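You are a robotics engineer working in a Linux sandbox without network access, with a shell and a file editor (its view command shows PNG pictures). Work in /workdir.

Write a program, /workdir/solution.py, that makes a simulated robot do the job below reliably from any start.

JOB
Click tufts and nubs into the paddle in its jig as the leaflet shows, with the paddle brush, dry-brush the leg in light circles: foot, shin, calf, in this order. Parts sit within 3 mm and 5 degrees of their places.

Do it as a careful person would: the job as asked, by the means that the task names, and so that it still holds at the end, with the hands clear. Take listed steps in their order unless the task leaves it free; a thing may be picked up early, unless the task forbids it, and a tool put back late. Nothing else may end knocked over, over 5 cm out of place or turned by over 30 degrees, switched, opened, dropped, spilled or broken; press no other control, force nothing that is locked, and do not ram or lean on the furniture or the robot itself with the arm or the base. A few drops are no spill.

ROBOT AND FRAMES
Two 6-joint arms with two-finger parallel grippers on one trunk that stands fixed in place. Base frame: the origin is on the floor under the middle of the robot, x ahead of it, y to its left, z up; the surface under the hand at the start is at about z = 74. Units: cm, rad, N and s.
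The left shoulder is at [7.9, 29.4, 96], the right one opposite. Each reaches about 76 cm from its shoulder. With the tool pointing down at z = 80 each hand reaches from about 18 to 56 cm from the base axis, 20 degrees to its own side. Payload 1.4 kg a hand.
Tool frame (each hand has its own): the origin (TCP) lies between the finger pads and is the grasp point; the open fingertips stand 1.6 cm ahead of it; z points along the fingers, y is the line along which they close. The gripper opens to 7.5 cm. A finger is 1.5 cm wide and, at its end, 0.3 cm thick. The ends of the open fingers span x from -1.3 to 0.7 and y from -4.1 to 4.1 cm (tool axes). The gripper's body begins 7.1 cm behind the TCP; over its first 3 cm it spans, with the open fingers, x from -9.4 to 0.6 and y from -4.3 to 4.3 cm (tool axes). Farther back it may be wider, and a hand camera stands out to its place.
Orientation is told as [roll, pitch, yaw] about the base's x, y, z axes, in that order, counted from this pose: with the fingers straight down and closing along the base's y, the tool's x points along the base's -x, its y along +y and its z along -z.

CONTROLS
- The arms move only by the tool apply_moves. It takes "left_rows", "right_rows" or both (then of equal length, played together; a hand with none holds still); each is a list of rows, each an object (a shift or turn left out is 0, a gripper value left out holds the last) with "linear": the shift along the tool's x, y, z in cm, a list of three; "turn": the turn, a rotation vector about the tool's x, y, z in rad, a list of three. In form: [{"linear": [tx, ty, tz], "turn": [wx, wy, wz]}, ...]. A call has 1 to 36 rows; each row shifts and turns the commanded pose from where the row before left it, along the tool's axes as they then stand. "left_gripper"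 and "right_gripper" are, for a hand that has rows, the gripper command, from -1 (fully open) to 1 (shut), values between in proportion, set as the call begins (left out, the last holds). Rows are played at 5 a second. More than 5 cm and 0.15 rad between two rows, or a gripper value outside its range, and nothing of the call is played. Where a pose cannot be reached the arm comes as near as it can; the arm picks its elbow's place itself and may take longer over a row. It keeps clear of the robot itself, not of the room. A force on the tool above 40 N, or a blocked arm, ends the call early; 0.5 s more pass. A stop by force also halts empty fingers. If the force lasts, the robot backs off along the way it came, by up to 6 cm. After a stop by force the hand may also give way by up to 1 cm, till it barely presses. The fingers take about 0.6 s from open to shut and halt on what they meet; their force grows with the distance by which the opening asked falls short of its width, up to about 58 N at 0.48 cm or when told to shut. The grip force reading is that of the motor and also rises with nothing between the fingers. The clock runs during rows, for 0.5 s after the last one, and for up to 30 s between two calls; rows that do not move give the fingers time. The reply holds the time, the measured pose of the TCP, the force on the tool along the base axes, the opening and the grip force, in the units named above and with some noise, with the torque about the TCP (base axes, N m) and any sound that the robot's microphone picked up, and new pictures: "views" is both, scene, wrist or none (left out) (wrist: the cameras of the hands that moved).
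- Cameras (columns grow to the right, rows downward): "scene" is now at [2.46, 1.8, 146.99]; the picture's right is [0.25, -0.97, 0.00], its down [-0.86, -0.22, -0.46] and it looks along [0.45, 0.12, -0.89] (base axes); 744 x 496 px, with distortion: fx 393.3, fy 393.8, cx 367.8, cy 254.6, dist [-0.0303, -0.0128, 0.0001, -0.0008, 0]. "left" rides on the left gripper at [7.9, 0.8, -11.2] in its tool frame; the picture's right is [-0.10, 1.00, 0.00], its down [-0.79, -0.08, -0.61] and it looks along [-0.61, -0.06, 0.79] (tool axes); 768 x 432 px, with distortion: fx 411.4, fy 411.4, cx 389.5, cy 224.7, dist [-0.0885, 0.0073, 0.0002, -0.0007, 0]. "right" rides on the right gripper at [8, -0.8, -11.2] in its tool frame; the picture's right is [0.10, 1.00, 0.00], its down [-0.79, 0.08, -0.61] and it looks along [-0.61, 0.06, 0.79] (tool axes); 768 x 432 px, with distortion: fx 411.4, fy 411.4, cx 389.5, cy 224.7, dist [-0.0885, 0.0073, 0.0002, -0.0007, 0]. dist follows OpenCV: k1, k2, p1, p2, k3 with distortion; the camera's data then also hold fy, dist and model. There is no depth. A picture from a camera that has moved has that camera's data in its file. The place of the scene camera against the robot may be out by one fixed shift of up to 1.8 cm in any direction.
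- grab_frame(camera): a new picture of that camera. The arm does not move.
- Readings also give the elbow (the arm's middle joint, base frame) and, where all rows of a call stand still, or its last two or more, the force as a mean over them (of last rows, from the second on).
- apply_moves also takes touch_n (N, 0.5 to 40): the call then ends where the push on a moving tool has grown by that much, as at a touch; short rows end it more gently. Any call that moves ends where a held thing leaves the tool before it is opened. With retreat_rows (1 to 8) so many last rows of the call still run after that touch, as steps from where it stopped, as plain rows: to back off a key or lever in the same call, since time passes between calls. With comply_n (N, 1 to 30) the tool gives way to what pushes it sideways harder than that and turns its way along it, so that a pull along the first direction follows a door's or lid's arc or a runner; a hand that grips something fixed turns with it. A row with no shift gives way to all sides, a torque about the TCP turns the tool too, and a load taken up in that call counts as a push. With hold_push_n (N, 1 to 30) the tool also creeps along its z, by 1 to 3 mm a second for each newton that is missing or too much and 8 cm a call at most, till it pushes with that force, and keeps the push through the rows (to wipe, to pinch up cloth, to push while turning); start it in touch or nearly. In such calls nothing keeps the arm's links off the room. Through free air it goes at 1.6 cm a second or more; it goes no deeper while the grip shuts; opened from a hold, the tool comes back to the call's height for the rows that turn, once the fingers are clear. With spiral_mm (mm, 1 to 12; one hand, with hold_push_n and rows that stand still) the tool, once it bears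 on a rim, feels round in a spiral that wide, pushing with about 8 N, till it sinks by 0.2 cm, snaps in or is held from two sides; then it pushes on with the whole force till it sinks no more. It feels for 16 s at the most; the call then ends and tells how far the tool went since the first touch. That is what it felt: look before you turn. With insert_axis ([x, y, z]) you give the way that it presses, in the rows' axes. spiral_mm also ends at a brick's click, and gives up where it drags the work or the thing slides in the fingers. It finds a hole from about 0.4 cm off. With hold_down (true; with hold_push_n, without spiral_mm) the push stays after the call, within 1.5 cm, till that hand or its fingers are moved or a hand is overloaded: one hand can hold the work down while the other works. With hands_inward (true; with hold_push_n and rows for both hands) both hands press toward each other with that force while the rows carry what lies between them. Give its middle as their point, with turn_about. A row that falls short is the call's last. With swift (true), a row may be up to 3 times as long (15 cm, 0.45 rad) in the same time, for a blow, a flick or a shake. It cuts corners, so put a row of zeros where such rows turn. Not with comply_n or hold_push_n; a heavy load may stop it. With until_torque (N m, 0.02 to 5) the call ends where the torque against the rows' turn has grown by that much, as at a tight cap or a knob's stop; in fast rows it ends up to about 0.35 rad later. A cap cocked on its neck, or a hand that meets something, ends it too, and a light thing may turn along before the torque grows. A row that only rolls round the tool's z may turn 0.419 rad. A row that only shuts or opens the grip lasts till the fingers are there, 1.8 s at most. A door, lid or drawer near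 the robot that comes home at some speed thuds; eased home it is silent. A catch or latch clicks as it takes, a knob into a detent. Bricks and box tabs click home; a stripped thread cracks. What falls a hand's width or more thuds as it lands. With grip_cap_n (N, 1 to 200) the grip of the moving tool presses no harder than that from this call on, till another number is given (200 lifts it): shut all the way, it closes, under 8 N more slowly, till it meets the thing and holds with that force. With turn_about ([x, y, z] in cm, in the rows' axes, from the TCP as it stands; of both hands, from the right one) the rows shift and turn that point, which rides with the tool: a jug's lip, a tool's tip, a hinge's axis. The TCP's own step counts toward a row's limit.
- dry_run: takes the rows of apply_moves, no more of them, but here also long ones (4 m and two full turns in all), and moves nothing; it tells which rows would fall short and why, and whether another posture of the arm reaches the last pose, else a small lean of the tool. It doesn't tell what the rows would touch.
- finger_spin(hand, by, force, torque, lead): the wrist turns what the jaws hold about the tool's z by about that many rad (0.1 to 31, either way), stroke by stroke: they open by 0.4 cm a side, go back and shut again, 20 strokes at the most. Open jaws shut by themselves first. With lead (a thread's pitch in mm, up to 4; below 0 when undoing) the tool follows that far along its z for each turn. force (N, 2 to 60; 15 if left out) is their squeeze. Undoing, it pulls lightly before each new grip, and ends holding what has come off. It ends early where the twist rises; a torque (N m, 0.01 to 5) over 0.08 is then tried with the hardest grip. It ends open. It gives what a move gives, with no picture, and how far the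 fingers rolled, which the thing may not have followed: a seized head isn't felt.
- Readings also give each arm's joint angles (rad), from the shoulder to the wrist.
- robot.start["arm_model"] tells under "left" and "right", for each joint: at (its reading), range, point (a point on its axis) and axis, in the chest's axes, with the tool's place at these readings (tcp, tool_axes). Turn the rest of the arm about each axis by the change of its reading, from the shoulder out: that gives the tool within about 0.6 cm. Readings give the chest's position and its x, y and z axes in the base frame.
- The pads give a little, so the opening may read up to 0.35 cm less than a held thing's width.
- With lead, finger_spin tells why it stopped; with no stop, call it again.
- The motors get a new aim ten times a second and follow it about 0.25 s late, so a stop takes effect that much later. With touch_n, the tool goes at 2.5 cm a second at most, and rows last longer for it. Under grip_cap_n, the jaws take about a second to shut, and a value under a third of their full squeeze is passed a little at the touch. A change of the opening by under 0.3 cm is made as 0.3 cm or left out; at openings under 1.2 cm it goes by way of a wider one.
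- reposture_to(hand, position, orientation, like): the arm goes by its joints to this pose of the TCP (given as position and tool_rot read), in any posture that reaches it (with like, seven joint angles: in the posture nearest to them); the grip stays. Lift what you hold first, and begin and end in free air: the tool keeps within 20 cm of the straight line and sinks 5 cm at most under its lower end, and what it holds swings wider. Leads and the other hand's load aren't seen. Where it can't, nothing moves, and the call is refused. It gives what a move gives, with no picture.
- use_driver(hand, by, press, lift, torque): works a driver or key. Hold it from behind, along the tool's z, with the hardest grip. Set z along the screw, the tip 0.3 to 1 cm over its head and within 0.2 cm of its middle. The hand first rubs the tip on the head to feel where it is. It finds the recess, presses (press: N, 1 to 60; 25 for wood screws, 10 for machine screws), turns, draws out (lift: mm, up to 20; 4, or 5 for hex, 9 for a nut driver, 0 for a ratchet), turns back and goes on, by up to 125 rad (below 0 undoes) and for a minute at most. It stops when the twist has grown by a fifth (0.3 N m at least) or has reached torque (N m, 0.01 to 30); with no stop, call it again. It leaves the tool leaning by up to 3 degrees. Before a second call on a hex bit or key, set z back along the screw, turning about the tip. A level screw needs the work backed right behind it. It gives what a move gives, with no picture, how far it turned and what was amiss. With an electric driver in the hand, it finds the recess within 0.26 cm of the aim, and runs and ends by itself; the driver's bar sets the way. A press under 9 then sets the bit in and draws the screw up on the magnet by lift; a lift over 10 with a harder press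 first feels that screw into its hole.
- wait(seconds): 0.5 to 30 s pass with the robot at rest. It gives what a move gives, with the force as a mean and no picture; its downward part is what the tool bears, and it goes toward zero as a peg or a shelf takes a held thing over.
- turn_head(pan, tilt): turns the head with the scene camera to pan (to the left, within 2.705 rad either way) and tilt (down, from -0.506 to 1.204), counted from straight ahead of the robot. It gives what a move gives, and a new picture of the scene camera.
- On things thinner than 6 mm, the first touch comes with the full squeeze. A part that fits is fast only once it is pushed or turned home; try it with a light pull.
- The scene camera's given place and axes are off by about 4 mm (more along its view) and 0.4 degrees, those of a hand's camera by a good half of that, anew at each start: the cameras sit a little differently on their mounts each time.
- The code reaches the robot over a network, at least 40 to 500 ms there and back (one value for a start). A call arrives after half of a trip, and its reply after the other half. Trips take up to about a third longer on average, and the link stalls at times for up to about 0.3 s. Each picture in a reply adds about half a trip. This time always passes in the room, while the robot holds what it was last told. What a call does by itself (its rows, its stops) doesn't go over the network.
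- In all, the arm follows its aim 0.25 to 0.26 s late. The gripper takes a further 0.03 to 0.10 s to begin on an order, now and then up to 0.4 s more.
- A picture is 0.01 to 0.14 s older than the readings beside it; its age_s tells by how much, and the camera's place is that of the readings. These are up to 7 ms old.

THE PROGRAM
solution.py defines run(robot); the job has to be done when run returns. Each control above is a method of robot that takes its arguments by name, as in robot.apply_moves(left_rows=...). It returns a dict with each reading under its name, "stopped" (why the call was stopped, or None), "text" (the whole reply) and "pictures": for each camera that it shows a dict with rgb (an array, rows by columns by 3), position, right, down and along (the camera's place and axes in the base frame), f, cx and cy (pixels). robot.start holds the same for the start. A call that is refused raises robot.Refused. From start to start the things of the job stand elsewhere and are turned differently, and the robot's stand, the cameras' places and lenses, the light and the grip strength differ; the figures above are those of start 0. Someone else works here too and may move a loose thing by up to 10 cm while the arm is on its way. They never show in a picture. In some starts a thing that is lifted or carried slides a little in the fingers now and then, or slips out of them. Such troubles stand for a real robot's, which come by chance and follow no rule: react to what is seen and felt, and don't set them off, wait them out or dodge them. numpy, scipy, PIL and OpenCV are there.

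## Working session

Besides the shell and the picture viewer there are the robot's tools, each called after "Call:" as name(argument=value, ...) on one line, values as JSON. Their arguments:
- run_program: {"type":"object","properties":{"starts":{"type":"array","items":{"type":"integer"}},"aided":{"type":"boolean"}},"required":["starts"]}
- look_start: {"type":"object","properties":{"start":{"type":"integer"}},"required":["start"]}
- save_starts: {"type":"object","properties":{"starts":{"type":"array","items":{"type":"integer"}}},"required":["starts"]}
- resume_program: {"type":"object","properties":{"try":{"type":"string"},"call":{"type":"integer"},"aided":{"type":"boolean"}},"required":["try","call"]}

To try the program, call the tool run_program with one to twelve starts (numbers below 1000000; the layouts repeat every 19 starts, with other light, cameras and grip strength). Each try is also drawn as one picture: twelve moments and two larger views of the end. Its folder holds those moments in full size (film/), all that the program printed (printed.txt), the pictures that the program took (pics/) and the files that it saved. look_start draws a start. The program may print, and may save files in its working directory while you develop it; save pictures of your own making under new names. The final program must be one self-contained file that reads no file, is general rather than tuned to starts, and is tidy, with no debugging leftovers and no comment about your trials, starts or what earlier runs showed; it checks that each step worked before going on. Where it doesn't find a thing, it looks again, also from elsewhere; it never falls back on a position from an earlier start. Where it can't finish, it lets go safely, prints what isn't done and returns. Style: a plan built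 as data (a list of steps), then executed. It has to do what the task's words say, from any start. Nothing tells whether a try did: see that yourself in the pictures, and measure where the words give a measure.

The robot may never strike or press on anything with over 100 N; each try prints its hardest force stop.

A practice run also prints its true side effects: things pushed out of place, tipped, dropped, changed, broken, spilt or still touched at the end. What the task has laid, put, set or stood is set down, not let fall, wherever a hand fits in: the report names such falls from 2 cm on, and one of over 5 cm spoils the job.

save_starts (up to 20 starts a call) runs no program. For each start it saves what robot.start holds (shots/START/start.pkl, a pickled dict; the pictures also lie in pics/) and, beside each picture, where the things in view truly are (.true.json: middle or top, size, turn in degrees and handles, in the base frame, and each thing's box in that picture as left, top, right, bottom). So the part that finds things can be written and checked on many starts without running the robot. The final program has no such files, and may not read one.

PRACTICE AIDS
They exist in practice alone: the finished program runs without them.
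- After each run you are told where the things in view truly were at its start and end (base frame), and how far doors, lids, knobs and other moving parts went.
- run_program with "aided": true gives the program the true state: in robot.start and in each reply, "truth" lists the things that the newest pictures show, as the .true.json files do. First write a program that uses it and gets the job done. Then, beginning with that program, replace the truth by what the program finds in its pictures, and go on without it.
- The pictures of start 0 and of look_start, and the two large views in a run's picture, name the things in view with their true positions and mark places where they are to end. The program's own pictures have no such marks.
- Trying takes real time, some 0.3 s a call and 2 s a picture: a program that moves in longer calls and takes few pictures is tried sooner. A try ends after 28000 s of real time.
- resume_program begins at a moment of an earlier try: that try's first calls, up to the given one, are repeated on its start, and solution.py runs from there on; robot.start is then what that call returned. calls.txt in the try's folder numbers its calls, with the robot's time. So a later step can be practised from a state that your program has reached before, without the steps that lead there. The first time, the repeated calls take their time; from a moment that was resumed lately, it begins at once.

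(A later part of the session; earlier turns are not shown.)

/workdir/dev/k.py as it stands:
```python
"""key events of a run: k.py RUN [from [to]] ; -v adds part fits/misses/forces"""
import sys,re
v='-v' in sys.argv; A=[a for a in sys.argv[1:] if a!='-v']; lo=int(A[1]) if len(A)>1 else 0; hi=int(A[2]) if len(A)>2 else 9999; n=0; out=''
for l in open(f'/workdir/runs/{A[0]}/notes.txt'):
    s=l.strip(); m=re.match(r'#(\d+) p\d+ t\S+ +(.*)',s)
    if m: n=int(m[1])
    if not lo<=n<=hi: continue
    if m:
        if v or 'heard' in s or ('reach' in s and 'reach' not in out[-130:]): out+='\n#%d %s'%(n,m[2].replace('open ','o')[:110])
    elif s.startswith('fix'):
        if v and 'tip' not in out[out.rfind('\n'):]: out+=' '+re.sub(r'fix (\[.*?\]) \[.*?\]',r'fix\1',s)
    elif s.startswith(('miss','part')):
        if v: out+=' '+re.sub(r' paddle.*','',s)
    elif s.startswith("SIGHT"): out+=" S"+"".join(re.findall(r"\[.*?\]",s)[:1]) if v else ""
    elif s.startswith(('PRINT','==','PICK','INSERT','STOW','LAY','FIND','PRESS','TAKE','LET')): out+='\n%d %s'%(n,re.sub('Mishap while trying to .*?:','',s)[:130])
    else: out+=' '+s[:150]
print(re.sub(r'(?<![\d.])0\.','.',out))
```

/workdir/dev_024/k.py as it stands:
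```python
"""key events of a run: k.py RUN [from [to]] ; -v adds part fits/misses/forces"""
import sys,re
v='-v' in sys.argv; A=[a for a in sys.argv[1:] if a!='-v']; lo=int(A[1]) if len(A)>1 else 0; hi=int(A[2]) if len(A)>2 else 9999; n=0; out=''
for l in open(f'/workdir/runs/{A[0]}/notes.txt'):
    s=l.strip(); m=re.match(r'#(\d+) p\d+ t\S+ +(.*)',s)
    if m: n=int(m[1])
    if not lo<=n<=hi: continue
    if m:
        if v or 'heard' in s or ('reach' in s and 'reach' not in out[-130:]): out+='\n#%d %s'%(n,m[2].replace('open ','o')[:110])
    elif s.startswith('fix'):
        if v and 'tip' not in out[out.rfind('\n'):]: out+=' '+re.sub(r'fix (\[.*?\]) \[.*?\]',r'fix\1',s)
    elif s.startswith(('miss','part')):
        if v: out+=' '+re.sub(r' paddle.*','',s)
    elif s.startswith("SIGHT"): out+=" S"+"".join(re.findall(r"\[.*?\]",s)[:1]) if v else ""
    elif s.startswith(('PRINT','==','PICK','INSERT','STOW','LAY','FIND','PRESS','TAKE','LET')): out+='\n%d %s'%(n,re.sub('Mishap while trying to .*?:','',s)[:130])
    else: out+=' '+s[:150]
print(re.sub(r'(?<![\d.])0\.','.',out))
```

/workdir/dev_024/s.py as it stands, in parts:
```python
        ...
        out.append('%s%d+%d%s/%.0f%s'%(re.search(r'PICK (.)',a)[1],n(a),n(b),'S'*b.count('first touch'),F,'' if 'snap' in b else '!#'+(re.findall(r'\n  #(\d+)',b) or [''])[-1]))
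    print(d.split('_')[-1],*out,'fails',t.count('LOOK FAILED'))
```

Call:
run_program(starts=[112,113,114,115,116,117,118,119,120,121,122,123])

```text
start 112: the program ran to its end; ended at 570 s after 280 calls; force stops 0; side effects: none; picture: runs/024_start112/film.png
truly, at the start (base frame, cm): massage nub middle [37.0, -12.2, 77.2], turned -90.0 degrees; massage nub middle [44.5, -17.7, 77.2], turned -90.0 degrees; massage nub middle [52.0, -1.2, 77.2], turned -90.0 degrees; pale bristle tuft middle [37.0, -1.2, 77.5], turned -90.0 degrees; dark bristle tuft middle [44.5, -6.7, 77.5], turned -90.0 degrees; pale bristle tuft middle [52.0, -17.7, 77.5], turned -90.0 degrees; dark bristle tuft middle [37.0, -17.7, 77.5], turned -90.0 degrees; pale bristle tuft middle [44.5, -12.2, 77.5], turned -90.0 degrees; dark bristle tuft middle [52.0, -12.2, 77.5], turned -90.0 degrees; pale bristle tuft middle [52.0, -6.7, 77.5], turned -90.0 degrees; dark bristle tuft middle [37.0, -6.7, 77.5], turned -90.0 degrees; pale bristle tuft middle [44.5, -1.2, 77.5], turned -90.0 degrees; paddle brush middle [44.3, 10.3, 77.4], turned -90.0 degrees; practice leg middle [41.1, 39.1, 77.3], turned -78.0 degrees; brush work board middle [44.5, 18.8, 75.7], turned -90.0 degrees; purple face cloth middle [35.3, -41.5, 76.8], its own corners [[37.5, -30.3, 74.3], [41.1, -42.0, 74.5], [31.8, -53.0, 74.3], [41.6, -39.8, 78.6]], 21% lying open
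truly, at the end (base frame, cm): massage nub middle [53.8, 10.2, 78.8], turned -58.0 degrees; massage nub middle [49.4, 10.1, 78.8], turned -57.0 degrees; massage nub middle [51.6, 10.1, 78.8], turned -57.0 degrees; pale bristle tuft middle [52.9, 7.6, 79.1], turned -40.0 degrees; dark bristle tuft middle [50.4, 12.6, 79.1], turned -81.0 degrees; pale bristle tuft middle [48.3, 8.4, 79.1], turned -62.0 degrees; dark bristle tuft middle [55.1, 8.4, 79.1], turned 1.0 degrees; pale bristle tuft middle [56.5, 10.2, 79.1], turned -65.0 degrees; dark bristle tuft middle [50.5, 7.6, 79.1], turned -68.0 degrees; pale bristle tuft middle [48.2, 11.8, 79.1], turned -65.0 degrees; dark bristle tuft middle [55.1, 12.0, 79.1], turned -82.0 degrees; pale bristle tuft middle [52.8, 12.7, 79.1], turned -71.0 degrees; paddle brush middle [44.6, 10.1, 77.4], turned -89.0 degrees; practice leg middle [41.1, 39.1, 77.3], turned -78.0 degrees; purple face cloth middle [35.3, -41.5, 76.8], its own corners [[37.5, -30.3, 74.3], [41.1, -42.0, 74.5], [31.8, -53.0, 74.3], [41.6, -39.8, 78.6]], 21% lying open; rose soap pack middle [32.5, -64.5, 75.4], turned -87.0 degrees
Done.

start 113: the program ran to its end; ended at 434 s after 188 calls; force stops 0; side effects: none; picture: runs/024_start113/film.png
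truly, at the start (base frame, cm): massage nub middle [32.0, -7.2, 77.2], turned -90.0 degrees; massage nub middle [39.5, -12.7, 77.2], turned -90.0 degrees; massage nub middle [47.0, 3.8, 77.2], turned -90.0 degrees; pale bristle tuft middle [32.0, 3.8, 77.5], turned -90.0 degrees; dark bristle tuft middle [39.5, -1.7, 77.5], turned -90.0 degrees; pale bristle tuft middle [47.0, -12.7, 77.5], turned -90.0 degrees; dark bristle tuft middle [32.0, -12.7, 77.5], turned -90.0 degrees; pale bristle tuft middle [39.5, -7.2, 77.5], turned -90.0 degrees; dark bristle tuft middle [47.0, -7.2, 77.5], turned -90.0 degrees; pale bristle tuft middle [47.0, -1.7, 77.5], turned -90.0 degrees; dark bristle tuft middle [32.0, -1.7, 77.5], turned -90.0 degrees; pale bristle tuft middle [39.5, 3.8, 77.5], turned -90.0 degrees; paddle brush middle [39.3, 15.3, 77.4], turned -90.0 degrees; practice leg middle [39.5, 44.3, 77.3], turned -90.0 degrees; brush work board middle [39.5, 23.8, 75.7], turned -90.0 degrees; purple face cloth middle [30.2, -36.6, 76.8], its own corners [[32.5, -25.3, 74.3], [36.1, -37.0, 74.5], [26.8, -48.0, 74.3], [36.6, -34.8, 78.6]], 21% lying open
truly, at the end (base frame, cm): massage nub middle [48.7, 15.4, 78.8], turned 179.0 degrees; massage nub middle [39.5, -12.7, 77.1], turned -74.0 degrees; massage nub middle [47.0, 3.8, 77.2], turned -90.0 degrees; pale bristle tuft middle [32.0, 3.8, 77.5], turned -90.0 degrees; dark bristle tuft middle [39.5, -1.7, 77.5], turned -90.0 degrees; pale bristle tuft middle [47.0, -12.7, 77.5], turned -90.0 degrees; dark bristle tuft middle [32.0, -12.7, 77.5], turned -90.0 degrees; pale bristle tuft middle [39.5, -7.2, 77.5], turned -90.0 degrees; dark bristle tuft middle [47.0, -7.2, 77.5], turned -90.0 degrees; pale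 bristle tuft middle [47.0, -1.7, 77.5], turned -90.0 degrees; dark bristle tuft middle [32.0, -1.7, 77.5], turned -90.0 degrees; pale bristle tuft middle [39.5, 3.8, 77.5], turned -90.0 degrees; paddle brush middle [39.5, 15.3, 77.4], turned -89.0 degrees; practice leg middle [39.5, 44.3, 77.3], turned -90.0 degrees; purple face cloth middle [30.2, -36.6, 76.8], its own corners [[32.5, -25.3, 74.3], [36.1, -37.0, 74.5], [26.8, -48.0, 74.3], [36.6, -34.8, 78.6]], 21% lying open; rose soap pack middle [27.5, -59.5, 75.4], turned -87.0 degrees
Mishap while trying to click a nub part into the middle far hole: the fingers missed the part.
Mishap while trying to click a nub part into the middle far hole: the fingers missed the part.
Mishap while trying to click a nub part into the middle far hole: the fingers missed the part.
Mishap while trying to click a nub part into the middle far hole: the fingers missed the part.
Mishap while trying to click a nub part into the middle hole: the fingers missed the part.
Mishap while trying to click a nub part into the middle hole: the fingers missed the part.
Mishap while trying to click a nub part into the middle hole: the fingers missed the part.
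Mishap while trying to click a nub part into the middle hole: the fingers missed the part.
Mishap while trying to click a nub part into the middle hole: the fingers missed the part.
Mishap while trying to click a nub part into the middle hole: the fingers missed the part.
Not done: click a nub part into the middle hole; click a nub part into the middle near hole; click a pale part into the tip hole; click a dark part into the first right hole; click a dark part into the first left hole; click a dark part into the third right hole; click a dark part into the third left hole; click a pale part into the second right hole; click a pale part into the second left hole; click a pale part into the fourth right hole; click a pale part into the fourth left hole; see where the leg lies now; take the brush; turn the bristles down; brush the foot; brush the shin; brush the calf; turn the bristles up; put the brush back; take the hands away.

start 114: the program ran to its end; ended at 556 s after 244 calls; force stops 0; side effects: none; picture: runs/024_start114/film.png
truly, at the start (base frame, cm): massage nub middle [32.0, -7.2, 77.2], turned -90.0 degrees; massage nub middle [39.5, -12.7, 77.2], turned -90.0 degrees; massage nub middle [47.0, 3.8, 77.2], turned -90.0 degrees; pale bristle tuft middle [32.0, 3.8, 77.5], turned -90.0 degrees; dark bristle tuft middle [39.5, -1.7, 77.5], turned -90.0 degrees; pale bristle tuft middle [47.0, -12.7, 77.5], turned -90.0 degrees; dark bristle tuft middle [32.0, -12.7, 77.5], turned -90.0 degrees; pale bristle tuft middle [39.5, -7.2, 77.5], turned -90.0 degrees; dark bristle tuft middle [47.0, -7.2, 77.5], turned -90.0 degrees; pale bristle tuft middle [47.0, -1.7, 77.5], turned -90.0 degrees; dark bristle tuft middle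 [32.0, -1.7, 77.5], turned -90.0 degrees; pale bristle tuft middle [39.5, 3.8, 77.5], turned -90.0 degrees; paddle brush middle [39.3, 15.3, 77.4], turned -90.0 degrees; practice leg middle [39.5, 44.3, 77.3], turned -90.0 degrees; brush work board middle [39.5, 23.8, 75.7], turned -90.0 degrees; purple face cloth middle [30.3, -36.5, 76.8], its own corners [[32.5, -25.3, 74.3], [36.1, -37.0, 74.5], [26.8, -48.0, 74.3], [36.6, -34.8, 78.6]], 21% lying open
truly, at the end (base frame, cm): massage nub middle [48.6, 15.2, 78.8], turned -54.0 degrees; massage nub middle [44.2, 15.2, 78.8], turned -39.0 degrees; massage nub middle [46.4, 15.2, 78.8], turned -56.0 degrees; pale bristle tuft middle [51.3, 15.2, 79.1], turned -63.0 degrees; dark bristle tuft middle [45.3, 17.7, 79.1], turned -84.0 degrees; pale bristle tuft middle [43.1, 13.5, 79.1], turned -48.0 degrees; dark bristle tuft middle [49.9, 17.0, 79.1], turned -75.0 degrees; pale bristle tuft middle [47.7, 17.7, 79.1], turned -58.0 degrees; dark bristle tuft middle [45.3, 12.7, 79.1], turned -70.0 degrees; pale bristle tuft middle [43.1, 16.9, 79.1], turned -64.0 degrees; dark bristle tuft middle [49.9, 13.4, 79.1], turned -132.0 degrees; pale bristle tuft middle [47.7, 12.7, 79.1], turned -45.0 degrees; paddle brush middle [39.4, 15.2, 77.4], turned -90.0 degrees; practice leg middle [39.5, 44.3, 77.3], turned -90.0 degrees; purple face cloth middle [30.3, -36.5, 76.8], its own corners [[32.5, -25.3, 74.3], [36.1, -37.0, 74.5], [26.8, -48.0, 74.3], [36.6, -34.8, 78.6]], 21% lying open; rose soap pack middle [27.5, -59.5, 75.4], turned -87.0 degrees
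Done.

start 115: the program ran to its end; ended at 570 s after 268 calls; force stops 0; side effects: none; picture: runs/024_start115/film.png
truly, at the start (base frame, cm): massage nub middle [42.0, -2.2, 77.2], turned -90.0 degrees; massage nub middle [49.5, -7.7, 77.2], turned -90.0 degrees; massage nub middle [57.0, 8.8, 77.2], turned -90.0 degrees; pale bristle tuft middle [42.0, 8.8, 77.5], turned -90.0 degrees; dark bristle tuft middle [49.5, 3.3, 77.5], turned -90.0 degrees; pale bristle tuft middle [57.0, -7.7, 77.5], turned -90.0 degrees; dark bristle tuft middle [42.0, -7.7, 77.5], turned -90.0 degrees; pale bristle tuft middle [49.5, -2.2, 77.5], turned -90.0 degrees; dark bristle tuft middle [57.0, -2.2, 77.5], turned -90.0 degrees; pale bristle tuft middle [57.0, 3.3, 77.5], turned -90.0 degrees; dark bristle tuft middle [42.0, 3.3, 77.5], turned -90.0 degrees; pale bristle tuft middle [49.5, 8.8, 77.5], turned -90.0 degrees; paddle brush middle [49.3, 20.3, 77.4], turned -90.0 degrees; practice leg middle [49.5, 49.3, 77.3], turned -90.0 degrees; purple face cloth middle [40.2, -31.6, 76.8], its own corners [[42.5, -20.3, 74.3], [46.1, -32.0, 74.5], [36.8, -43.0, 74.3], [46.6, -29.8, 78.6]], 21% lying open; rose soap pack middle [37.5, -54.5, 75.4], turned -87.0 degrees
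truly, at the end (base frame, cm): massage nub middle [56.7, 20.2, 78.8], turned -52.0 degrees; massage nub middle [54.5, 20.2, 78.8], turned -53.0 degrees; massage nub middle [58.9, 20.2, 78.8], turned -78.0 degrees; pale bristle tuft middle [57.9, 17.7, 79.1], turned -52.0 degrees; dark bristle tuft middle [55.5, 22.7, 79.1], turned -38.0 degrees; pale bristle tuft middle [53.3, 21.9, 79.1], turned -70.0 degrees; dark bristle tuft middle [55.5, 17.7, 79.1], turned -64.0 degrees; pale bristle tuft middle [53.3, 18.5, 79.1], turned -38.0 degrees; dark bristle tuft middle [60.2, 18.4, 79.1], turned -20.0 degrees; pale bristle tuft middle [61.6, 20.2, 79.1], turned -73.0 degrees; dark bristle tuft middle [60.2, 22.0, 79.1], turned -90.0 degrees; pale bristle tuft middle [57.9, 22.7, 79.1], turned -72.0 degrees; paddle brush middle [49.6, 20.2, 77.4], turned -90.0 degrees; practice leg middle [49.5, 49.3, 77.3], turned -90.0 degrees; rose soap pack middle [37.5, -54.5, 75.4], turned -87.0 degrees; purple face cloth middle [40.2, -31.6, 76.8], its own corners [[42.5, -20.3, 74.3], [46.1, -32.0, 74.5], [36.8, -43.0, 74.3], [46.6, -29.8, 78.6]], 21% lying open
Done.

start 116: the program ran to its end; ended at 588 s after 300 calls; force stops 0; side effects: none; picture: runs/024_start116/film.png
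truly, at the start (base frame, cm): massage nub middle [42.0, -17.2, 77.2], turned -90.0 degrees; massage nub middle [49.5, -22.7, 77.2], turned -90.0 degrees; massage nub middle [57.0, -6.2, 77.2], turned -90.0 degrees; pale bristle tuft middle [42.0, -6.2, 77.5], turned -90.0 degrees; dark bristle tuft middle [49.5, -11.7, 77.5], turned -90.0 degrees; pale bristle tuft middle [57.0, -22.7, 77.5], turned -90.0 degrees; dark bristle tuft middle [42.0, -22.7, 77.5], turned -90.0 degrees; pale bristle tuft middle [49.5, -17.2, 77.5], turned -90.0 degrees; dark bristle tuft middle [57.0, -17.2, 77.5], turned -90.0 degrees; pale bristle tuft middle [57.0, -11.7, 77.5], turned -90.0 degrees; dark bristle tuft middle [42.0, -11.7, 77.5], turned -90.0 degrees; pale bristle tuft middle [49.5, -6.2, 77.5], turned -90.0 degrees; paddle brush middle [49.3, 5.3, 77.4], turned -90.0 degrees; practice leg middle [49.5, 34.3, 77.3], turned -90.0 degrees; brush work board middle [49.5, 13.8, 75.7], turned -90.0 degrees; purple face cloth middle [40.2, -46.6, 76.8], its own corners [[42.5, -35.3, 74.3], [46.1, -47.0, 74.5], [36.8, -58.0, 74.3], [46.6, -44.8, 78.6]], 21% lying open
truly, at the end (base frame, cm): massage nub middle [57.0, 2.4, 79.4], turned -22.0 degrees; massage nub middle [53.7, -0.4, 79.3], turned -45.0 degrees; massage nub middle [55.3, 1.0, 79.3], turned -40.0 degrees; pale bristle tuft middle [67.8, 11.1, 74.8], turned -170.0 degrees; dark bristle tuft middle [65.8, 11.2, 74.8], turned 157.0 degrees; pale bristle tuft middle [57.0, -22.7, 77.5], turned -90.0 degrees; dark bristle tuft middle [67.0, -7.1, 74.8], turned -17.0 degrees; pale bristle tuft middle [49.5, -17.2, 77.5], turned -90.0 degrees; dark bristle tuft middle [57.0, -17.2, 77.5], turned -90.0 degrees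; pale bristle tuft middle [57.0, -11.7, 77.5], turned -90.0 degrees; dark bristle tuft middle [45.1, -16.1, 77.4], turned -134.0 degrees; pale bristle tuft middle [49.6, -6.3, 77.5], turned -90.0 degrees; paddle brush middle [49.8, -3.3, 77.8], turned -50.0 degrees; practice leg middle [49.5, 34.3, 77.3], turned -90.0 degrees; purple face cloth middle [40.2, -46.6, 76.8], its own corners [[42.5, -35.3, 74.3], [46.1, -47.0, 74.5], [36.8, -58.0, 74.3], [46.6, -44.8, 78.6]], 21% lying open; rose soap pack middle [37.5, -69.5, 75.4], turned -87.0 degrees
Mishap while trying to click a dark part into the first left hole: a part doesn't click home.
Mishap while trying to click a dark part into the first left hole: a part doesn't click home.
Mishap while trying to click a dark part into the first left hole: the hand camera doesn't find the board.
Mishap while trying to click a dark part into the first left hole: the hand camera doesn't find the board.
Mishap while trying to click a dark part into the first left hole: the hand camera doesn't find the board.
Mishap while trying to click a dark part into the first left hole: the hand camera doesn't find the board.
Not done: click a dark part into the first left hole; click a dark part into the third right hole; click a dark part into the third left hole; click a pale part into the second right hole; click a pale part into the second left hole; click a pale part into the fourth right hole; click a pale part into the fourth left hole; see where the leg lies now; take the brush; turn the bristles down; brush the foot; brush the shin; brush the calf; turn the bristles up; put the brush back; take the hands away.

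start 117: the program ran to its end; ended at 761 s after 305 calls; force stops 0; side effects: none; picture: runs/024_start117/film.png
truly, at the start (base frame, cm): massage nub middle [32.0, -7.2, 77.2], turned -90.0 degrees; massage nub middle [39.5, -12.7, 77.2], turned -90.0 degrees; massage nub middle [47.0, 3.8, 77.2], turned -90.0 degrees; pale bristle tuft middle [32.0, 3.8, 77.5], turned -90.0 degrees; dark bristle tuft middle [39.5, -1.7, 77.5], turned -90.0 degrees; pale bristle tuft middle [47.0, -12.7, 77.5], turned -90.0 degrees; dark bristle tuft middle [32.0, -12.7, 77.5], turned -90.0 degrees; pale bristle tuft middle [39.5, -7.2, 77.5], turned -90.0 degrees; dark bristle tuft middle [47.0, -7.2, 77.5], turned -90.0 degrees; pale bristle tuft middle [47.0, -1.7, 77.5], turned -90.0 degrees; dark bristle tuft middle [32.0, -1.7, 77.5], turned -90.0 degrees; pale bristle tuft middle [39.5, 3.8, 77.5], turned -90.0 degrees; paddle brush middle [39.3, 15.3, 77.4], turned -90.0 degrees; practice leg middle [39.5, 44.3, 77.3], turned -90.0 degrees; brush work board middle [39.5, 23.8, 75.7], turned -90.0 degrees; purple face cloth middle [30.2, -36.6, 76.8], its own corners [[32.5, -25.3, 74.3], [36.1, -37.0, 74.5], [26.8, -48.0, 74.3], [36.6, -34.8, 78.6]], 21% lying open
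truly, at the end (base frame, cm): massage nub middle [48.7, 15.2, 78.8], turned -55.0 degrees; massage nub middle [46.5, 15.2, 78.8], turned -45.0 degrees; massage nub middle [44.3, 15.2, 78.8], turned -58.0 degrees; pale bristle tuft middle [51.4, 15.2, 79.1], turned -64.0 degrees; dark bristle tuft middle [45.4, 12.7, 79.1], turned 13.0 degrees; pale bristle tuft middle [43.2, 16.9, 79.1], turned -64.0 degrees; dark bristle tuft middle [50.0, 17.0, 79.1], turned -76.0 degrees; pale bristle tuft middle [47.8, 17.7, 79.1], turned -60.0 degrees; dark bristle tuft middle [45.4, 17.7, 79.1], turned -79.0 degrees; pale bristle tuft middle [43.2, 13.5, 79.1], turned -41.0 degrees; dark bristle tuft middle [50.1, 13.4, 79.1], turned -133.0 degrees; pale bristle tuft middle [47.8, 12.7, 79.1], turned -37.0 degrees; paddle brush middle [39.5, 15.2, 77.4], turned -90.0 degrees; practice leg middle [39.5, 44.3, 77.3], turned -90.0 degrees; purple face cloth middle [30.2, -36.6, 76.8], its own corners [[32.5, -25.3, 74.3], [36.1, -37.0, 74.5], [26.8, -48.0, 74.3], [36.6, -34.8, 78.6]], 21% lying open; rose soap pack middle [27.5, -59.5, 75.4], turned -87.0 degrees
Mishap while trying to click a dark part into the third right hole: no part stands in the third right hole.
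Done.

start 118: the program ran to its end; ended at 543 s after 244 calls; force stops 0; side effects: none; picture: runs/024_start118/film.png
truly, at the start (base frame, cm): massage nub middle [32.0, -7.2, 77.2], turned -90.0 degrees; massage nub middle [39.5, -12.7, 77.2], turned -90.0 degrees; massage nub middle [47.0, 3.8, 77.2], turned -90.0 degrees; pale bristle tuft middle [32.0, 3.8, 77.5], turned -90.0 degrees; dark bristle tuft middle [39.5, -1.7, 77.5], turned -90.0 degrees; pale bristle tuft middle [47.0, -12.7, 77.5], turned -90.0 degrees; dark bristle tuft middle [32.0, -12.7, 77.5], turned -90.0 degrees; pale bristle tuft middle [39.5, -7.2, 77.5], turned -90.0 degrees; dark bristle tuft middle [47.0, -7.2, 77.5], turned -90.0 degrees; pale bristle tuft middle [47.0, -1.7, 77.5], turned -90.0 degrees; dark bristle tuft middle [32.0, -1.7, 77.5], turned -90.0 degrees; pale bristle tuft middle [39.5, 3.8, 77.5], turned -90.0 degrees; paddle brush middle [39.3, 15.3, 77.4], turned -90.0 degrees; practice leg middle [39.5, 44.3, 77.3], turned -90.0 degrees; brush work board middle [39.5, 23.8, 75.7], turned -90.0 degrees; purple face cloth middle [30.3, -36.5, 76.8], its own corners [[32.5, -25.3, 74.3], [36.1, -37.0, 74.5], [26.8, -48.0, 74.3], [36.6, -34.8, 78.6]], 21% lying open
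truly, at the end (base frame, cm): massage nub middle [48.9, 15.2, 78.8], turned -53.0 degrees; massage nub middle [46.7, 15.2, 78.8], turned -37.0 degrees; massage nub middle [44.5, 15.2, 78.8], turned -58.0 degrees; pale bristle tuft middle [51.6, 15.2, 79.1], turned -62.0 degrees; dark bristle tuft middle [45.5, 12.7, 79.1], turned -69.0 degrees; pale bristle tuft middle [43.3, 16.9, 79.1], turned -64.0 degrees; dark bristle tuft middle [50.2, 17.1, 79.1], turned -59.0 degrees; pale bristle tuft middle [47.9, 17.8, 79.1], turned -59.0 degrees; dark bristle tuft middle [45.5, 17.7, 79.1], turned -63.0 degrees; pale bristle tuft middle [43.3, 13.5, 79.1], turned -40.0 degrees; dark bristle tuft middle [50.2, 13.4, 79.1], turned -130.0 degrees; pale bristle tuft middle [47.9, 12.7, 79.1], turned -45.0 degrees; paddle brush middle [39.6, 15.2, 77.4], turned -90.0 degrees; practice leg middle [39.5, 44.3, 77.3], turned -90.0 degrees; purple face cloth middle [30.3, -36.5, 76.8], its own corners [[32.5, -25.3, 74.3], [36.1, -37.0, 74.5], [26.8, -48.0, 74.3], [36.6, -34.8, 78.6]], 21% lying open; rose soap pack middle [27.5, -59.5, 75.4], turned -87.0 degrees
Done.

start 119: the program ran to its end; ended at 555 s after 236 calls; force stops 0; side effects: none; picture: runs/024_start119/film.png
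truly, at the start (base frame, cm): massage nub middle [32.0, -2.2, 77.2], turned -90.0 degrees; massage nub middle [39.5, -7.7, 77.2], turned -90.0 degrees; massage nub middle [47.0, 8.8, 77.2], turned -90.0 degrees; pale bristle tuft middle [32.0, 8.8, 77.5], turned -90.0 degrees; dark bristle tuft middle [39.5, 3.3, 77.5], turned -90.0 degrees; pale bristle tuft middle [47.0, -7.7, 77.5], turned -90.0 degrees; dark bristle tuft middle [32.0, -7.7, 77.5], turned -90.0 degrees; pale bristle tuft middle [39.5, -2.2, 77.5], turned -90.0 degrees; dark bristle tuft middle [47.0, -2.2, 77.5], turned -90.0 degrees; pale bristle tuft middle [47.0, 3.3, 77.5], turned -90.0 degrees; dark bristle tuft middle [32.0, 3.3, 77.5], turned -90.0 degrees; pale bristle tuft middle [39.5, 8.8, 77.5], turned -90.0 degrees; paddle brush middle [39.3, 20.3, 77.4], turned -90.0 degrees; practice leg middle [39.5, 49.3, 77.3], turned -90.0 degrees; purple face cloth middle [30.2, -31.6, 76.8], its own corners [[32.5, -20.3, 74.3], [36.1, -32.0, 74.5], [26.8, -43.0, 74.3], [36.6, -29.8, 78.6]], 21% lying open; brush work board middle [39.5, 28.8, 75.7], turned -90.0 degrees
truly, at the end (base frame, cm): massage nub middle [48.9, 20.2, 78.8], turned -53.0 degrees; massage nub middle [46.7, 20.2, 78.8], turned -41.0 degrees; massage nub middle [44.5, 20.2, 78.8], turned -63.0 degrees; pale bristle tuft middle [51.6, 20.2, 79.1], turned -62.0 degrees; dark bristle tuft middle [45.6, 17.7, 79.1], turned -68.0 degrees; pale bristle tuft middle [43.3, 21.9, 79.1], turned -59.0 degrees; dark bristle tuft middle [50.2, 22.0, 79.1], turned -67.0 degrees; pale bristle tuft middle [47.9, 22.7, 79.1], turned -56.0 degrees; dark bristle tuft middle [45.5, 22.7, 79.1], turned -83.0 degrees; pale bristle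 tuft middle [43.3, 18.5, 79.1], turned -46.0 degrees; dark bristle tuft middle [50.2, 18.4, 79.1], turned -2.0 degrees; pale bristle tuft middle [48.0, 17.7, 79.1], turned -52.0 degrees; paddle brush middle [39.6, 20.1, 77.4], turned -90.0 degrees; practice leg middle [39.5, 49.3, 77.3], turned -90.0 degrees; rose soap pack middle [27.5, -54.5, 75.4], turned -87.0 degrees; purple face cloth middle [30.2, -31.6, 76.8], its own corners [[32.5, -20.3, 74.3], [36.1, -32.0, 74.5], [26.8, -43.0, 74.3], [36.6, -29.8, 78.6]], 21% lying open
Done.

start 120: the program ran to its end; ended at 517 s after 244 calls; force stops 0; side effects: none; picture: runs/024_start120/film.png
truly, at the start (base frame, cm): massage nub middle [32.0, -7.2, 77.2], turned -90.0 degrees; massage nub middle [39.5, -12.7, 77.2], turned -90.0 degrees; massage nub middle [47.0, 3.8, 77.2], turned -90.0 degrees; pale bristle tuft middle [32.0, 3.8, 77.5], turned -90.0 degrees; dark bristle tuft middle [39.5, -1.7, 77.5], turned -90.0 degrees; pale bristle tuft middle [47.0, -12.7, 77.5], turned -90.0 degrees; dark bristle tuft middle [32.0, -12.7, 77.5], turned -90.0 degrees; pale bristle tuft middle [39.5, -7.2, 77.5], turned -90.0 degrees; dark bristle tuft middle [47.0, -7.2, 77.5], turned -90.0 degrees; pale bristle tuft middle [47.0, -1.7, 77.5], turned -90.0 degrees; dark bristle tuft middle [32.0, -1.7, 77.5], turned -90.0 degrees; pale bristle tuft middle [39.5, 3.8, 77.5], turned -90.0 degrees; paddle brush middle [39.3, 15.3, 77.4], turned -90.0 degrees; practice leg middle [39.5, 44.3, 77.3], turned -90.0 degrees; brush work board middle [39.5, 23.8, 75.7], turned -90.0 degrees; purple face cloth middle [30.2, -36.6, 76.8], its own corners [[32.5, -25.3, 74.3], [36.1, -37.0,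 74.5], [26.8, -48.0, 74.3], [36.6, -34.8, 78.6]], 21% lying open
truly, at the end (base frame, cm): massage nub middle [48.8, 15.2, 78.8], turned -54.0 degrees; massage nub middle [44.4, 15.1, 78.8], turned -39.0 degrees; massage nub middle [46.6, 15.2, 78.8], turned -56.0 degrees; pale bristle tuft middle [51.5, 15.2, 79.1], turned -64.0 degrees; dark bristle tuft middle [45.5, 12.7, 79.1], turned -69.0 degrees; pale bristle tuft middle [43.2, 16.9, 79.1], turned -63.0 degrees; dark bristle tuft middle [50.1, 17.0, 79.1], turned -77.0 degrees; pale bristle tuft middle [47.9, 17.7, 79.1], turned -59.0 degrees; dark bristle tuft middle [45.5, 17.6, 79.1], turned -79.0 degrees; pale bristle tuft middle [43.3, 13.4, 79.1], turned -40.0 degrees; dark bristle tuft middle [50.1, 13.3, 79.1], turned -133.0 degrees; pale bristle tuft middle [47.9, 12.6, 79.1], turned -46.0 degrees; paddle brush middle [39.6, 15.1, 77.4], turned -90.0 degrees; practice leg middle [39.5, 44.3, 77.3], turned -90.0 degrees; purple face cloth middle [30.2, -36.6, 76.8], its own corners [[32.5, -25.3, 74.3], [36.1, -37.0, 74.5], [26.8, -48.0, 74.3], [36.6, -34.8, 78.6]], 21% lying open; rose soap pack middle [27.5, -59.5, 75.4], turned -87.0 degrees
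Done.

start 121: the program ran to its end; ended at 556 s after 239 calls; force stops 0; side effects: none; picture: runs/024_start121/film.png
truly, at the start (base frame, cm): massage nub middle [37.0, -2.2, 77.2], turned -90.0 degrees; massage nub middle [44.5, -7.7, 77.2], turned -90.0 degrees; massage nub middle [52.0, 8.8, 77.2], turned -90.0 degrees; pale bristle tuft middle [37.0, 8.8, 77.5], turned -90.0 degrees; dark bristle tuft middle [44.5, 3.3, 77.5], turned -90.0 degrees; pale bristle tuft middle [52.0, -7.7, 77.5], turned -90.0 degrees; dark bristle tuft middle [37.0, -7.7, 77.5], turned -90.0 degrees; pale bristle tuft middle [44.5, -2.2, 77.5], turned -90.0 degrees; dark bristle tuft middle [52.0, -2.2, 77.5], turned -90.0 degrees; pale bristle tuft middle [52.0, 3.3, 77.5], turned -90.0 degrees; dark bristle tuft middle [37.0, 3.3, 77.5], turned -90.0 degrees; pale bristle tuft middle [44.5, 8.8, 77.5], turned -90.0 degrees; paddle brush middle [44.3, 20.3, 77.4], turned -90.0 degrees; practice leg middle [44.5, 49.3, 77.3], turned -90.0 degrees; purple face cloth middle [35.3, -31.5, 76.8], its own corners [[37.5, -20.3, 74.3], [41.1, -32.0, 74.5], [31.8, -43.0, 74.3], [41.6, -29.8, 78.6]], 21% lying open; rose soap pack middle [32.5, -54.5, 75.4], turned -87.0 degrees
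truly, at the end (base frame, cm): massage nub middle [53.7, 20.4, 78.8], turned -54.0 degrees; massage nub middle [51.5, 20.3, 78.8], turned -43.0 degrees; massage nub middle [49.3, 20.3, 78.8], turned -64.0 degrees; pale bristle tuft middle [56.4, 20.4, 79.1], turned -65.0 degrees; dark bristle tuft middle [50.5, 17.8, 79.1], turned -76.0 degrees; pale bristle tuft middle [48.2, 22.0, 79.1], turned -66.0 degrees; dark bristle tuft middle [55.1, 22.2, 79.1], turned -84.0 degrees; pale bristle tuft middle [52.8, 22.9, 79.1], turned -57.0 degrees; dark bristle tuft middle [50.4, 22.8, 79.1], turned -84.0 degrees; pale bristle tuft middle [48.2, 18.6, 79.1], turned -45.0 degrees; dark bristle tuft middle [55.1, 18.5, 79.1], turned -4.0 degrees; pale bristle tuft middle [52.8, 17.8, 79.1], turned -52.0 degrees; paddle brush middle [44.5, 20.3, 77.4], turned -89.0 degrees; practice leg middle [44.5, 49.3, 77.3], turned -90.0 degrees; rose soap pack middle [32.5, -54.5, 75.4], turned -87.0 degrees; purple face cloth middle [35.3, -31.5, 76.8], its own corners [[37.5, -20.3, 74.3], [41.1, -32.0, 74.5], [31.8, -43.0, 74.3], [41.6, -29.8, 78.6]], 21% lying open
Done.

start 122: the program ran to its end; ended at 567 s after 253 calls; force stops 0; side effects: none; picture: runs/024_start122/film.png
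truly, at the start (base frame, cm): massage nub middle [37.0, 2.8, 77.2], turned -90.0 degrees; massage nub middle [44.5, -2.7, 77.2], turned -90.0 degrees; massage nub middle [52.0, 13.8, 77.2], turned -90.0 degrees; pale bristle tuft middle [37.0, 13.8, 77.5], turned -90.0 degrees; dark bristle tuft middle [44.5, 8.3, 77.5], turned -90.0 degrees; pale bristle tuft middle [52.0, -2.7, 77.5], turned -90.0 degrees; dark bristle tuft middle [37.0, -2.7, 77.5], turned -90.0 degrees; pale bristle tuft middle [44.5, 2.8, 77.5], turned -90.0 degrees; dark bristle tuft middle [52.0, 2.8, 77.5], turned -90.0 degrees; pale bristle tuft middle [52.0, 8.3, 77.5], turned -90.0 degrees; dark bristle tuft middle [37.0, 8.3, 77.5], turned -90.0 degrees; pale bristle tuft middle [44.5, 13.8, 77.5], turned -90.0 degrees; paddle brush middle [44.3, 25.3, 77.4], turned -90.0 degrees; practice leg middle [44.5, 54.3, 77.3], turned -90.0 degrees; rose soap pack middle [32.5, -49.5, 75.4], turned -87.0 degrees; purple face cloth middle [35.2, -26.6, 76.8], its own corners [[37.5, -15.3, 74.3], [41.1, -27.0, 74.5], [31.8, -38.0, 74.3], [41.6, -24.8, 78.6]], 21% lying open
truly, at the end (base frame, cm): massage nub middle [53.9, 25.2, 78.8], turned -55.0 degrees; massage nub middle [51.7, 25.2, 78.8], turned -49.0 degrees; massage nub middle [49.5, 25.2, 78.8], turned -71.0 degrees; pale bristle tuft middle [56.6, 25.2, 79.1], turned -69.0 degrees; dark bristle tuft middle [50.5, 22.7, 79.1], turned -83.0 degrees; pale bristle tuft middle [48.3, 26.9, 79.1], turned -73.0 degrees; dark bristle tuft middle [55.2, 27.0, 79.1], turned -77.0 degrees; pale bristle tuft middle [52.9, 27.7, 79.1], turned -58.0 degrees; dark bristle tuft middle [50.5, 27.7, 79.1], turned -34.0 degrees; pale bristle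 tuft middle [48.3, 23.5, 79.1], turned -57.0 degrees; dark bristle tuft middle [55.2, 23.4, 79.1], turned -13.0 degrees; pale bristle tuft middle [52.9, 22.7, 79.1], turned -62.0 degrees; paddle brush middle [44.6, 25.2, 77.4], turned -90.0 degrees; practice leg middle [44.5, 54.3, 77.3], turned -90.0 degrees; rose soap pack middle [32.5, -49.5, 75.4], turned -87.0 degrees; hair oil box middle [41.5, -50.5, 75.7], turned -94.0 degrees
Mishap while trying to put the brush back: stopped in row 4 (left hand): the held thing left the tool.
Done.

start 123: the program ran to its end; ended at 618 s after 255 calls; force stops 0; side effects: none; picture: runs/024_start123/film.png
truly, at the start (base frame, cm): massage nub middle [32.0, -7.2, 77.2], turned -90.0 degrees; massage nub middle [39.5, -12.7, 77.2], turned -90.0 degrees; massage nub middle [47.0, 3.8, 77.2], turned -90.0 degrees; pale bristle tuft middle [32.0, 3.8, 77.5], turned -90.0 degrees; dark bristle tuft middle [39.5, -1.7, 77.5], turned -90.0 degrees; pale bristle tuft middle [47.0, -12.7, 77.5], turned -90.0 degrees; dark bristle tuft middle [32.0, -12.7, 77.5], turned -90.0 degrees; pale bristle tuft middle [39.5, -7.2, 77.5], turned -90.0 degrees; dark bristle tuft middle [47.0, -7.2, 77.5], turned -90.0 degrees; pale bristle tuft middle [47.0, -1.7, 77.5], turned -90.0 degrees; dark bristle tuft middle [32.0, -1.7, 77.5], turned -90.0 degrees; pale bristle tuft middle [39.5, 3.8, 77.5], turned -90.0 degrees; paddle brush middle [39.3, 15.3, 77.4], turned -90.0 degrees; practice leg middle [39.5, 44.3, 77.3], turned -90.0 degrees; brush work board middle [39.5, 23.8, 75.7], turned -90.0 degrees; purple face cloth middle [30.2, -36.6, 76.8], its own corners [[32.5, -25.3, 74.3], [36.1, -37.0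, 74.5], [26.8, -48.0, 74.3], [36.6, -34.8, 78.6]], 21% lying open
truly, at the end (base frame, cm): massage nub middle [48.7, 15.3, 78.8], turned -55.0 degrees; massage nub middle [46.5, 15.3, 78.8], turned -38.0 degrees; massage nub middle [44.3, 15.3, 78.8], turned -57.0 degrees; pale bristle tuft middle [51.4, 15.3, 79.1], turned -63.0 degrees; dark bristle tuft middle [45.4, 12.8, 79.1], turned -69.0 degrees; pale bristle tuft middle [43.2, 13.5, 79.1], turned -48.0 degrees; dark bristle tuft middle [50.0, 17.1, 79.1], turned -77.0 degrees; pale bristle tuft middle [47.8, 17.8, 79.1], turned -59.0 degrees; dark bristle tuft middle [45.4, 17.8, 79.1], turned -79.0 degrees; pale bristle tuft middle [43.2, 17.0, 79.1], turned -65.0 degrees; dark bristle tuft middle [50.1, 13.5, 79.1], turned -133.0 degrees; pale bristle tuft middle [47.8, 12.8, 79.1], turned -45.0 degrees; paddle brush middle [39.5, 15.2, 77.4], turned -90.0 degrees; practice leg middle [39.5, 44.3, 77.3], turned -90.0 degrees; purple face cloth middle [30.2, -36.6, 76.8], its own corners [[32.5, -25.3, 74.3], [36.1, -37.0, 74.5], [26.8, -48.0, 74.3], [36.6, -34.8, 78.6]], 21% lying open; rose soap pack middle [27.5, -59.5, 75.4], turned -87.0 degrees
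Done.
```

```bash
cd /workdir; python3 dev/k.py 024_start113 8 16 -v | cut -c1-220; grep -B3 "fingers missed" runs/024_start113/notes.txt | grep "#" | cut -c1-60; python3 dev/k.py 024_start116 | grep -v "==" | sed 's/LOOK FAILED/LF/g' | cut -c1-150 | head -70
```

```text
#8 L13 o7.49 F[-3.3, 3.4, -.2] fix[-.23 .04 -1.10] tip [-9.49 -8.16 88.87] sup .93
#9 L3 o7.49 F[-3.9, 2.6, -.2] fix[-.01 -.06 .03] tip [-6.53 -10.15 86.92] sup .93
9 == click a nub part into the middle far hole
9 PICK left nub [-14.30 -22.50 75.90] [-.00 .28 1.40]
#10 L10 o3.01 F[-.3, .5, 1.8] fix[-.08 .15 -.18] tip [-14.26 -22.19 79.76] sup .8 part nub 1.0 [.00 -.00 .00 .00 .00 .00] miss [.01 -.39 -2.43]
#11 L5 o3.01 F[.0, 1.0, 1.1] fix[.23 .12 .01] tip [-14.09 -22.44 77.27] sup .76 miss [-.15 -.14 .06]
#12 L2 o.00 F[-.5, 1.0, .9] fix[-.06 -.01 -.01] tip [-14.32 -22.54 77.24] sup .74
12 PRINT  the fingers missed the part. RECOVER
#13 L1 o.99 F[-.9, 1.5, 1.2]
#14 L6 o.99 F[.1, -.2, -2.6]
#15 L14 o.99 F[-1.8, -.8, -2.5]
#16 R1 o7.49 F[-1.3, 1.4, -1.2]
  #12 p11 t26.9  L2 open 0.00 F[-0.5, 1.0, 0.9] 
  #25 p19 t59.2  L2 open 0.00 F[-1.2, 2.2, 4.7] 
  #38 p27 t93.1  L2 open 0.00 F[0.9, -0.2, 2.9] 
  #82 p59 t198.8  L2 open 0.00 F[-2.5, 4.0, 8.1] 
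  #113 p79 t265.6  L2 open 0.00 F[0.3, -1.0, 1.2] 
  #127 p88 t297.5  L2 open 0.00 F[-1.5, 0.9, 1.1] 
  #142 p98 t330.7  L2 open 0.00 F[-3.0, 3.2, -1.1] 
  #156 p107 t362.8  L2 open 0.00 F[-5.5, 6.4, 1.9] 
  #169 p115 t393.5  L2 open 0.00 F[-5.4, 6.3, 3.3] 
  #183 p124 t425.2  L2 open 0.00 F[-1.4, 1.7, 1.5] 

9 PICK left nub [-14.30 -22.50 75.90] [.00 .52 1.40]
13 INSERT 78.2 [1.62 .29 80.16] [-.00 .52]
#21 L7 o1.24 F[-7.5, 2.9, 6.2] heard: snap
24 PICK left nub [.70 -11.50 75.90] [.00 .64 1.40]
28 INSERT 78.2 [-.68 .31 80.04] [.01 .62]
#33 L11 o1.25 F[-8.4, 5.1, 23.7] heard: snap
36 PICK right nub [-6.80 -28.00 75.90] [-.00 .55 1.40]
41 INSERT 78.2 [-2.60 -.24 80.17] [-.40 .54]
#51 R10 o1.22 F[-1.6, .3, 19.3] heard: snap
54 PICK left pale [-14.30 -11.50 75.90] [.00 .58 1.80]
59 INSERT 78.2 [4.46 .23 81.12] [.02 .58]
#76 L11 o1.62 F[-8.0, 4.5, 22.2] heard: snap
79 PICK left dark [-14.30 -28.00 75.90] [.00 .70 1.80]
85 INSERT 78.2 [2.53 -1.34 81.12] [-.03 .77]
#90 L13 o1.62 F[-8.0, 2.1, 18.6] heard: snap
93 PICK left dark [-6.80 -17.00 75.90] [-.00 .55 1.80]
98 INSERT 78.2 [3.56 2.15 81.23] [-.26 .53]
#118 L12 o1.60 F[-3.1, .8, 21.2] heard: pop
122 PRESS_HOME
132 PRESS_HOME
142 PRESS_HOME
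152 PRESS_HOME
162 PRESS_HOME
172 PRESS_HOME
182 PRESS_HOME
192 PRINT  a part doesn't click home. RECOVER
197 PRESS_HOME
207 PRESS_HOME
217 PRESS_HOME
227 PRESS_HOME
#235 L16 o.00 F[-6.6, 2.6, 25.2] heard: snap
237 PRESS_HOME
247 PRESS_HOME
257 PRESS_HOME
267 PRINT  a part doesn't click home. RECOVER
#268 L1 o1.00 F[7.5, -4.3, -1.4] heard: pop, pop
272 PRESS_HOME LF .25 LF .34
274 PRINT  the hand camera doesn't find the board. RECOVER
279 PRESS_HOME LF .25 LF .34
281 PRINT  the hand camera doesn't find the board. RECOVER
286 PRESS_HOME LF .24 LF .34
288 PRINT  the hand camera doesn't find the board. RECOVER
293 PRESS_HOME LF .24 LF .33
295 PRINT  the hand camera doesn't find the board.
295 LET_GO RECOVER
300 PRINT Not done: click a dark part into the first left hole; click a dark part into the third right hole; click a dark part into th
```

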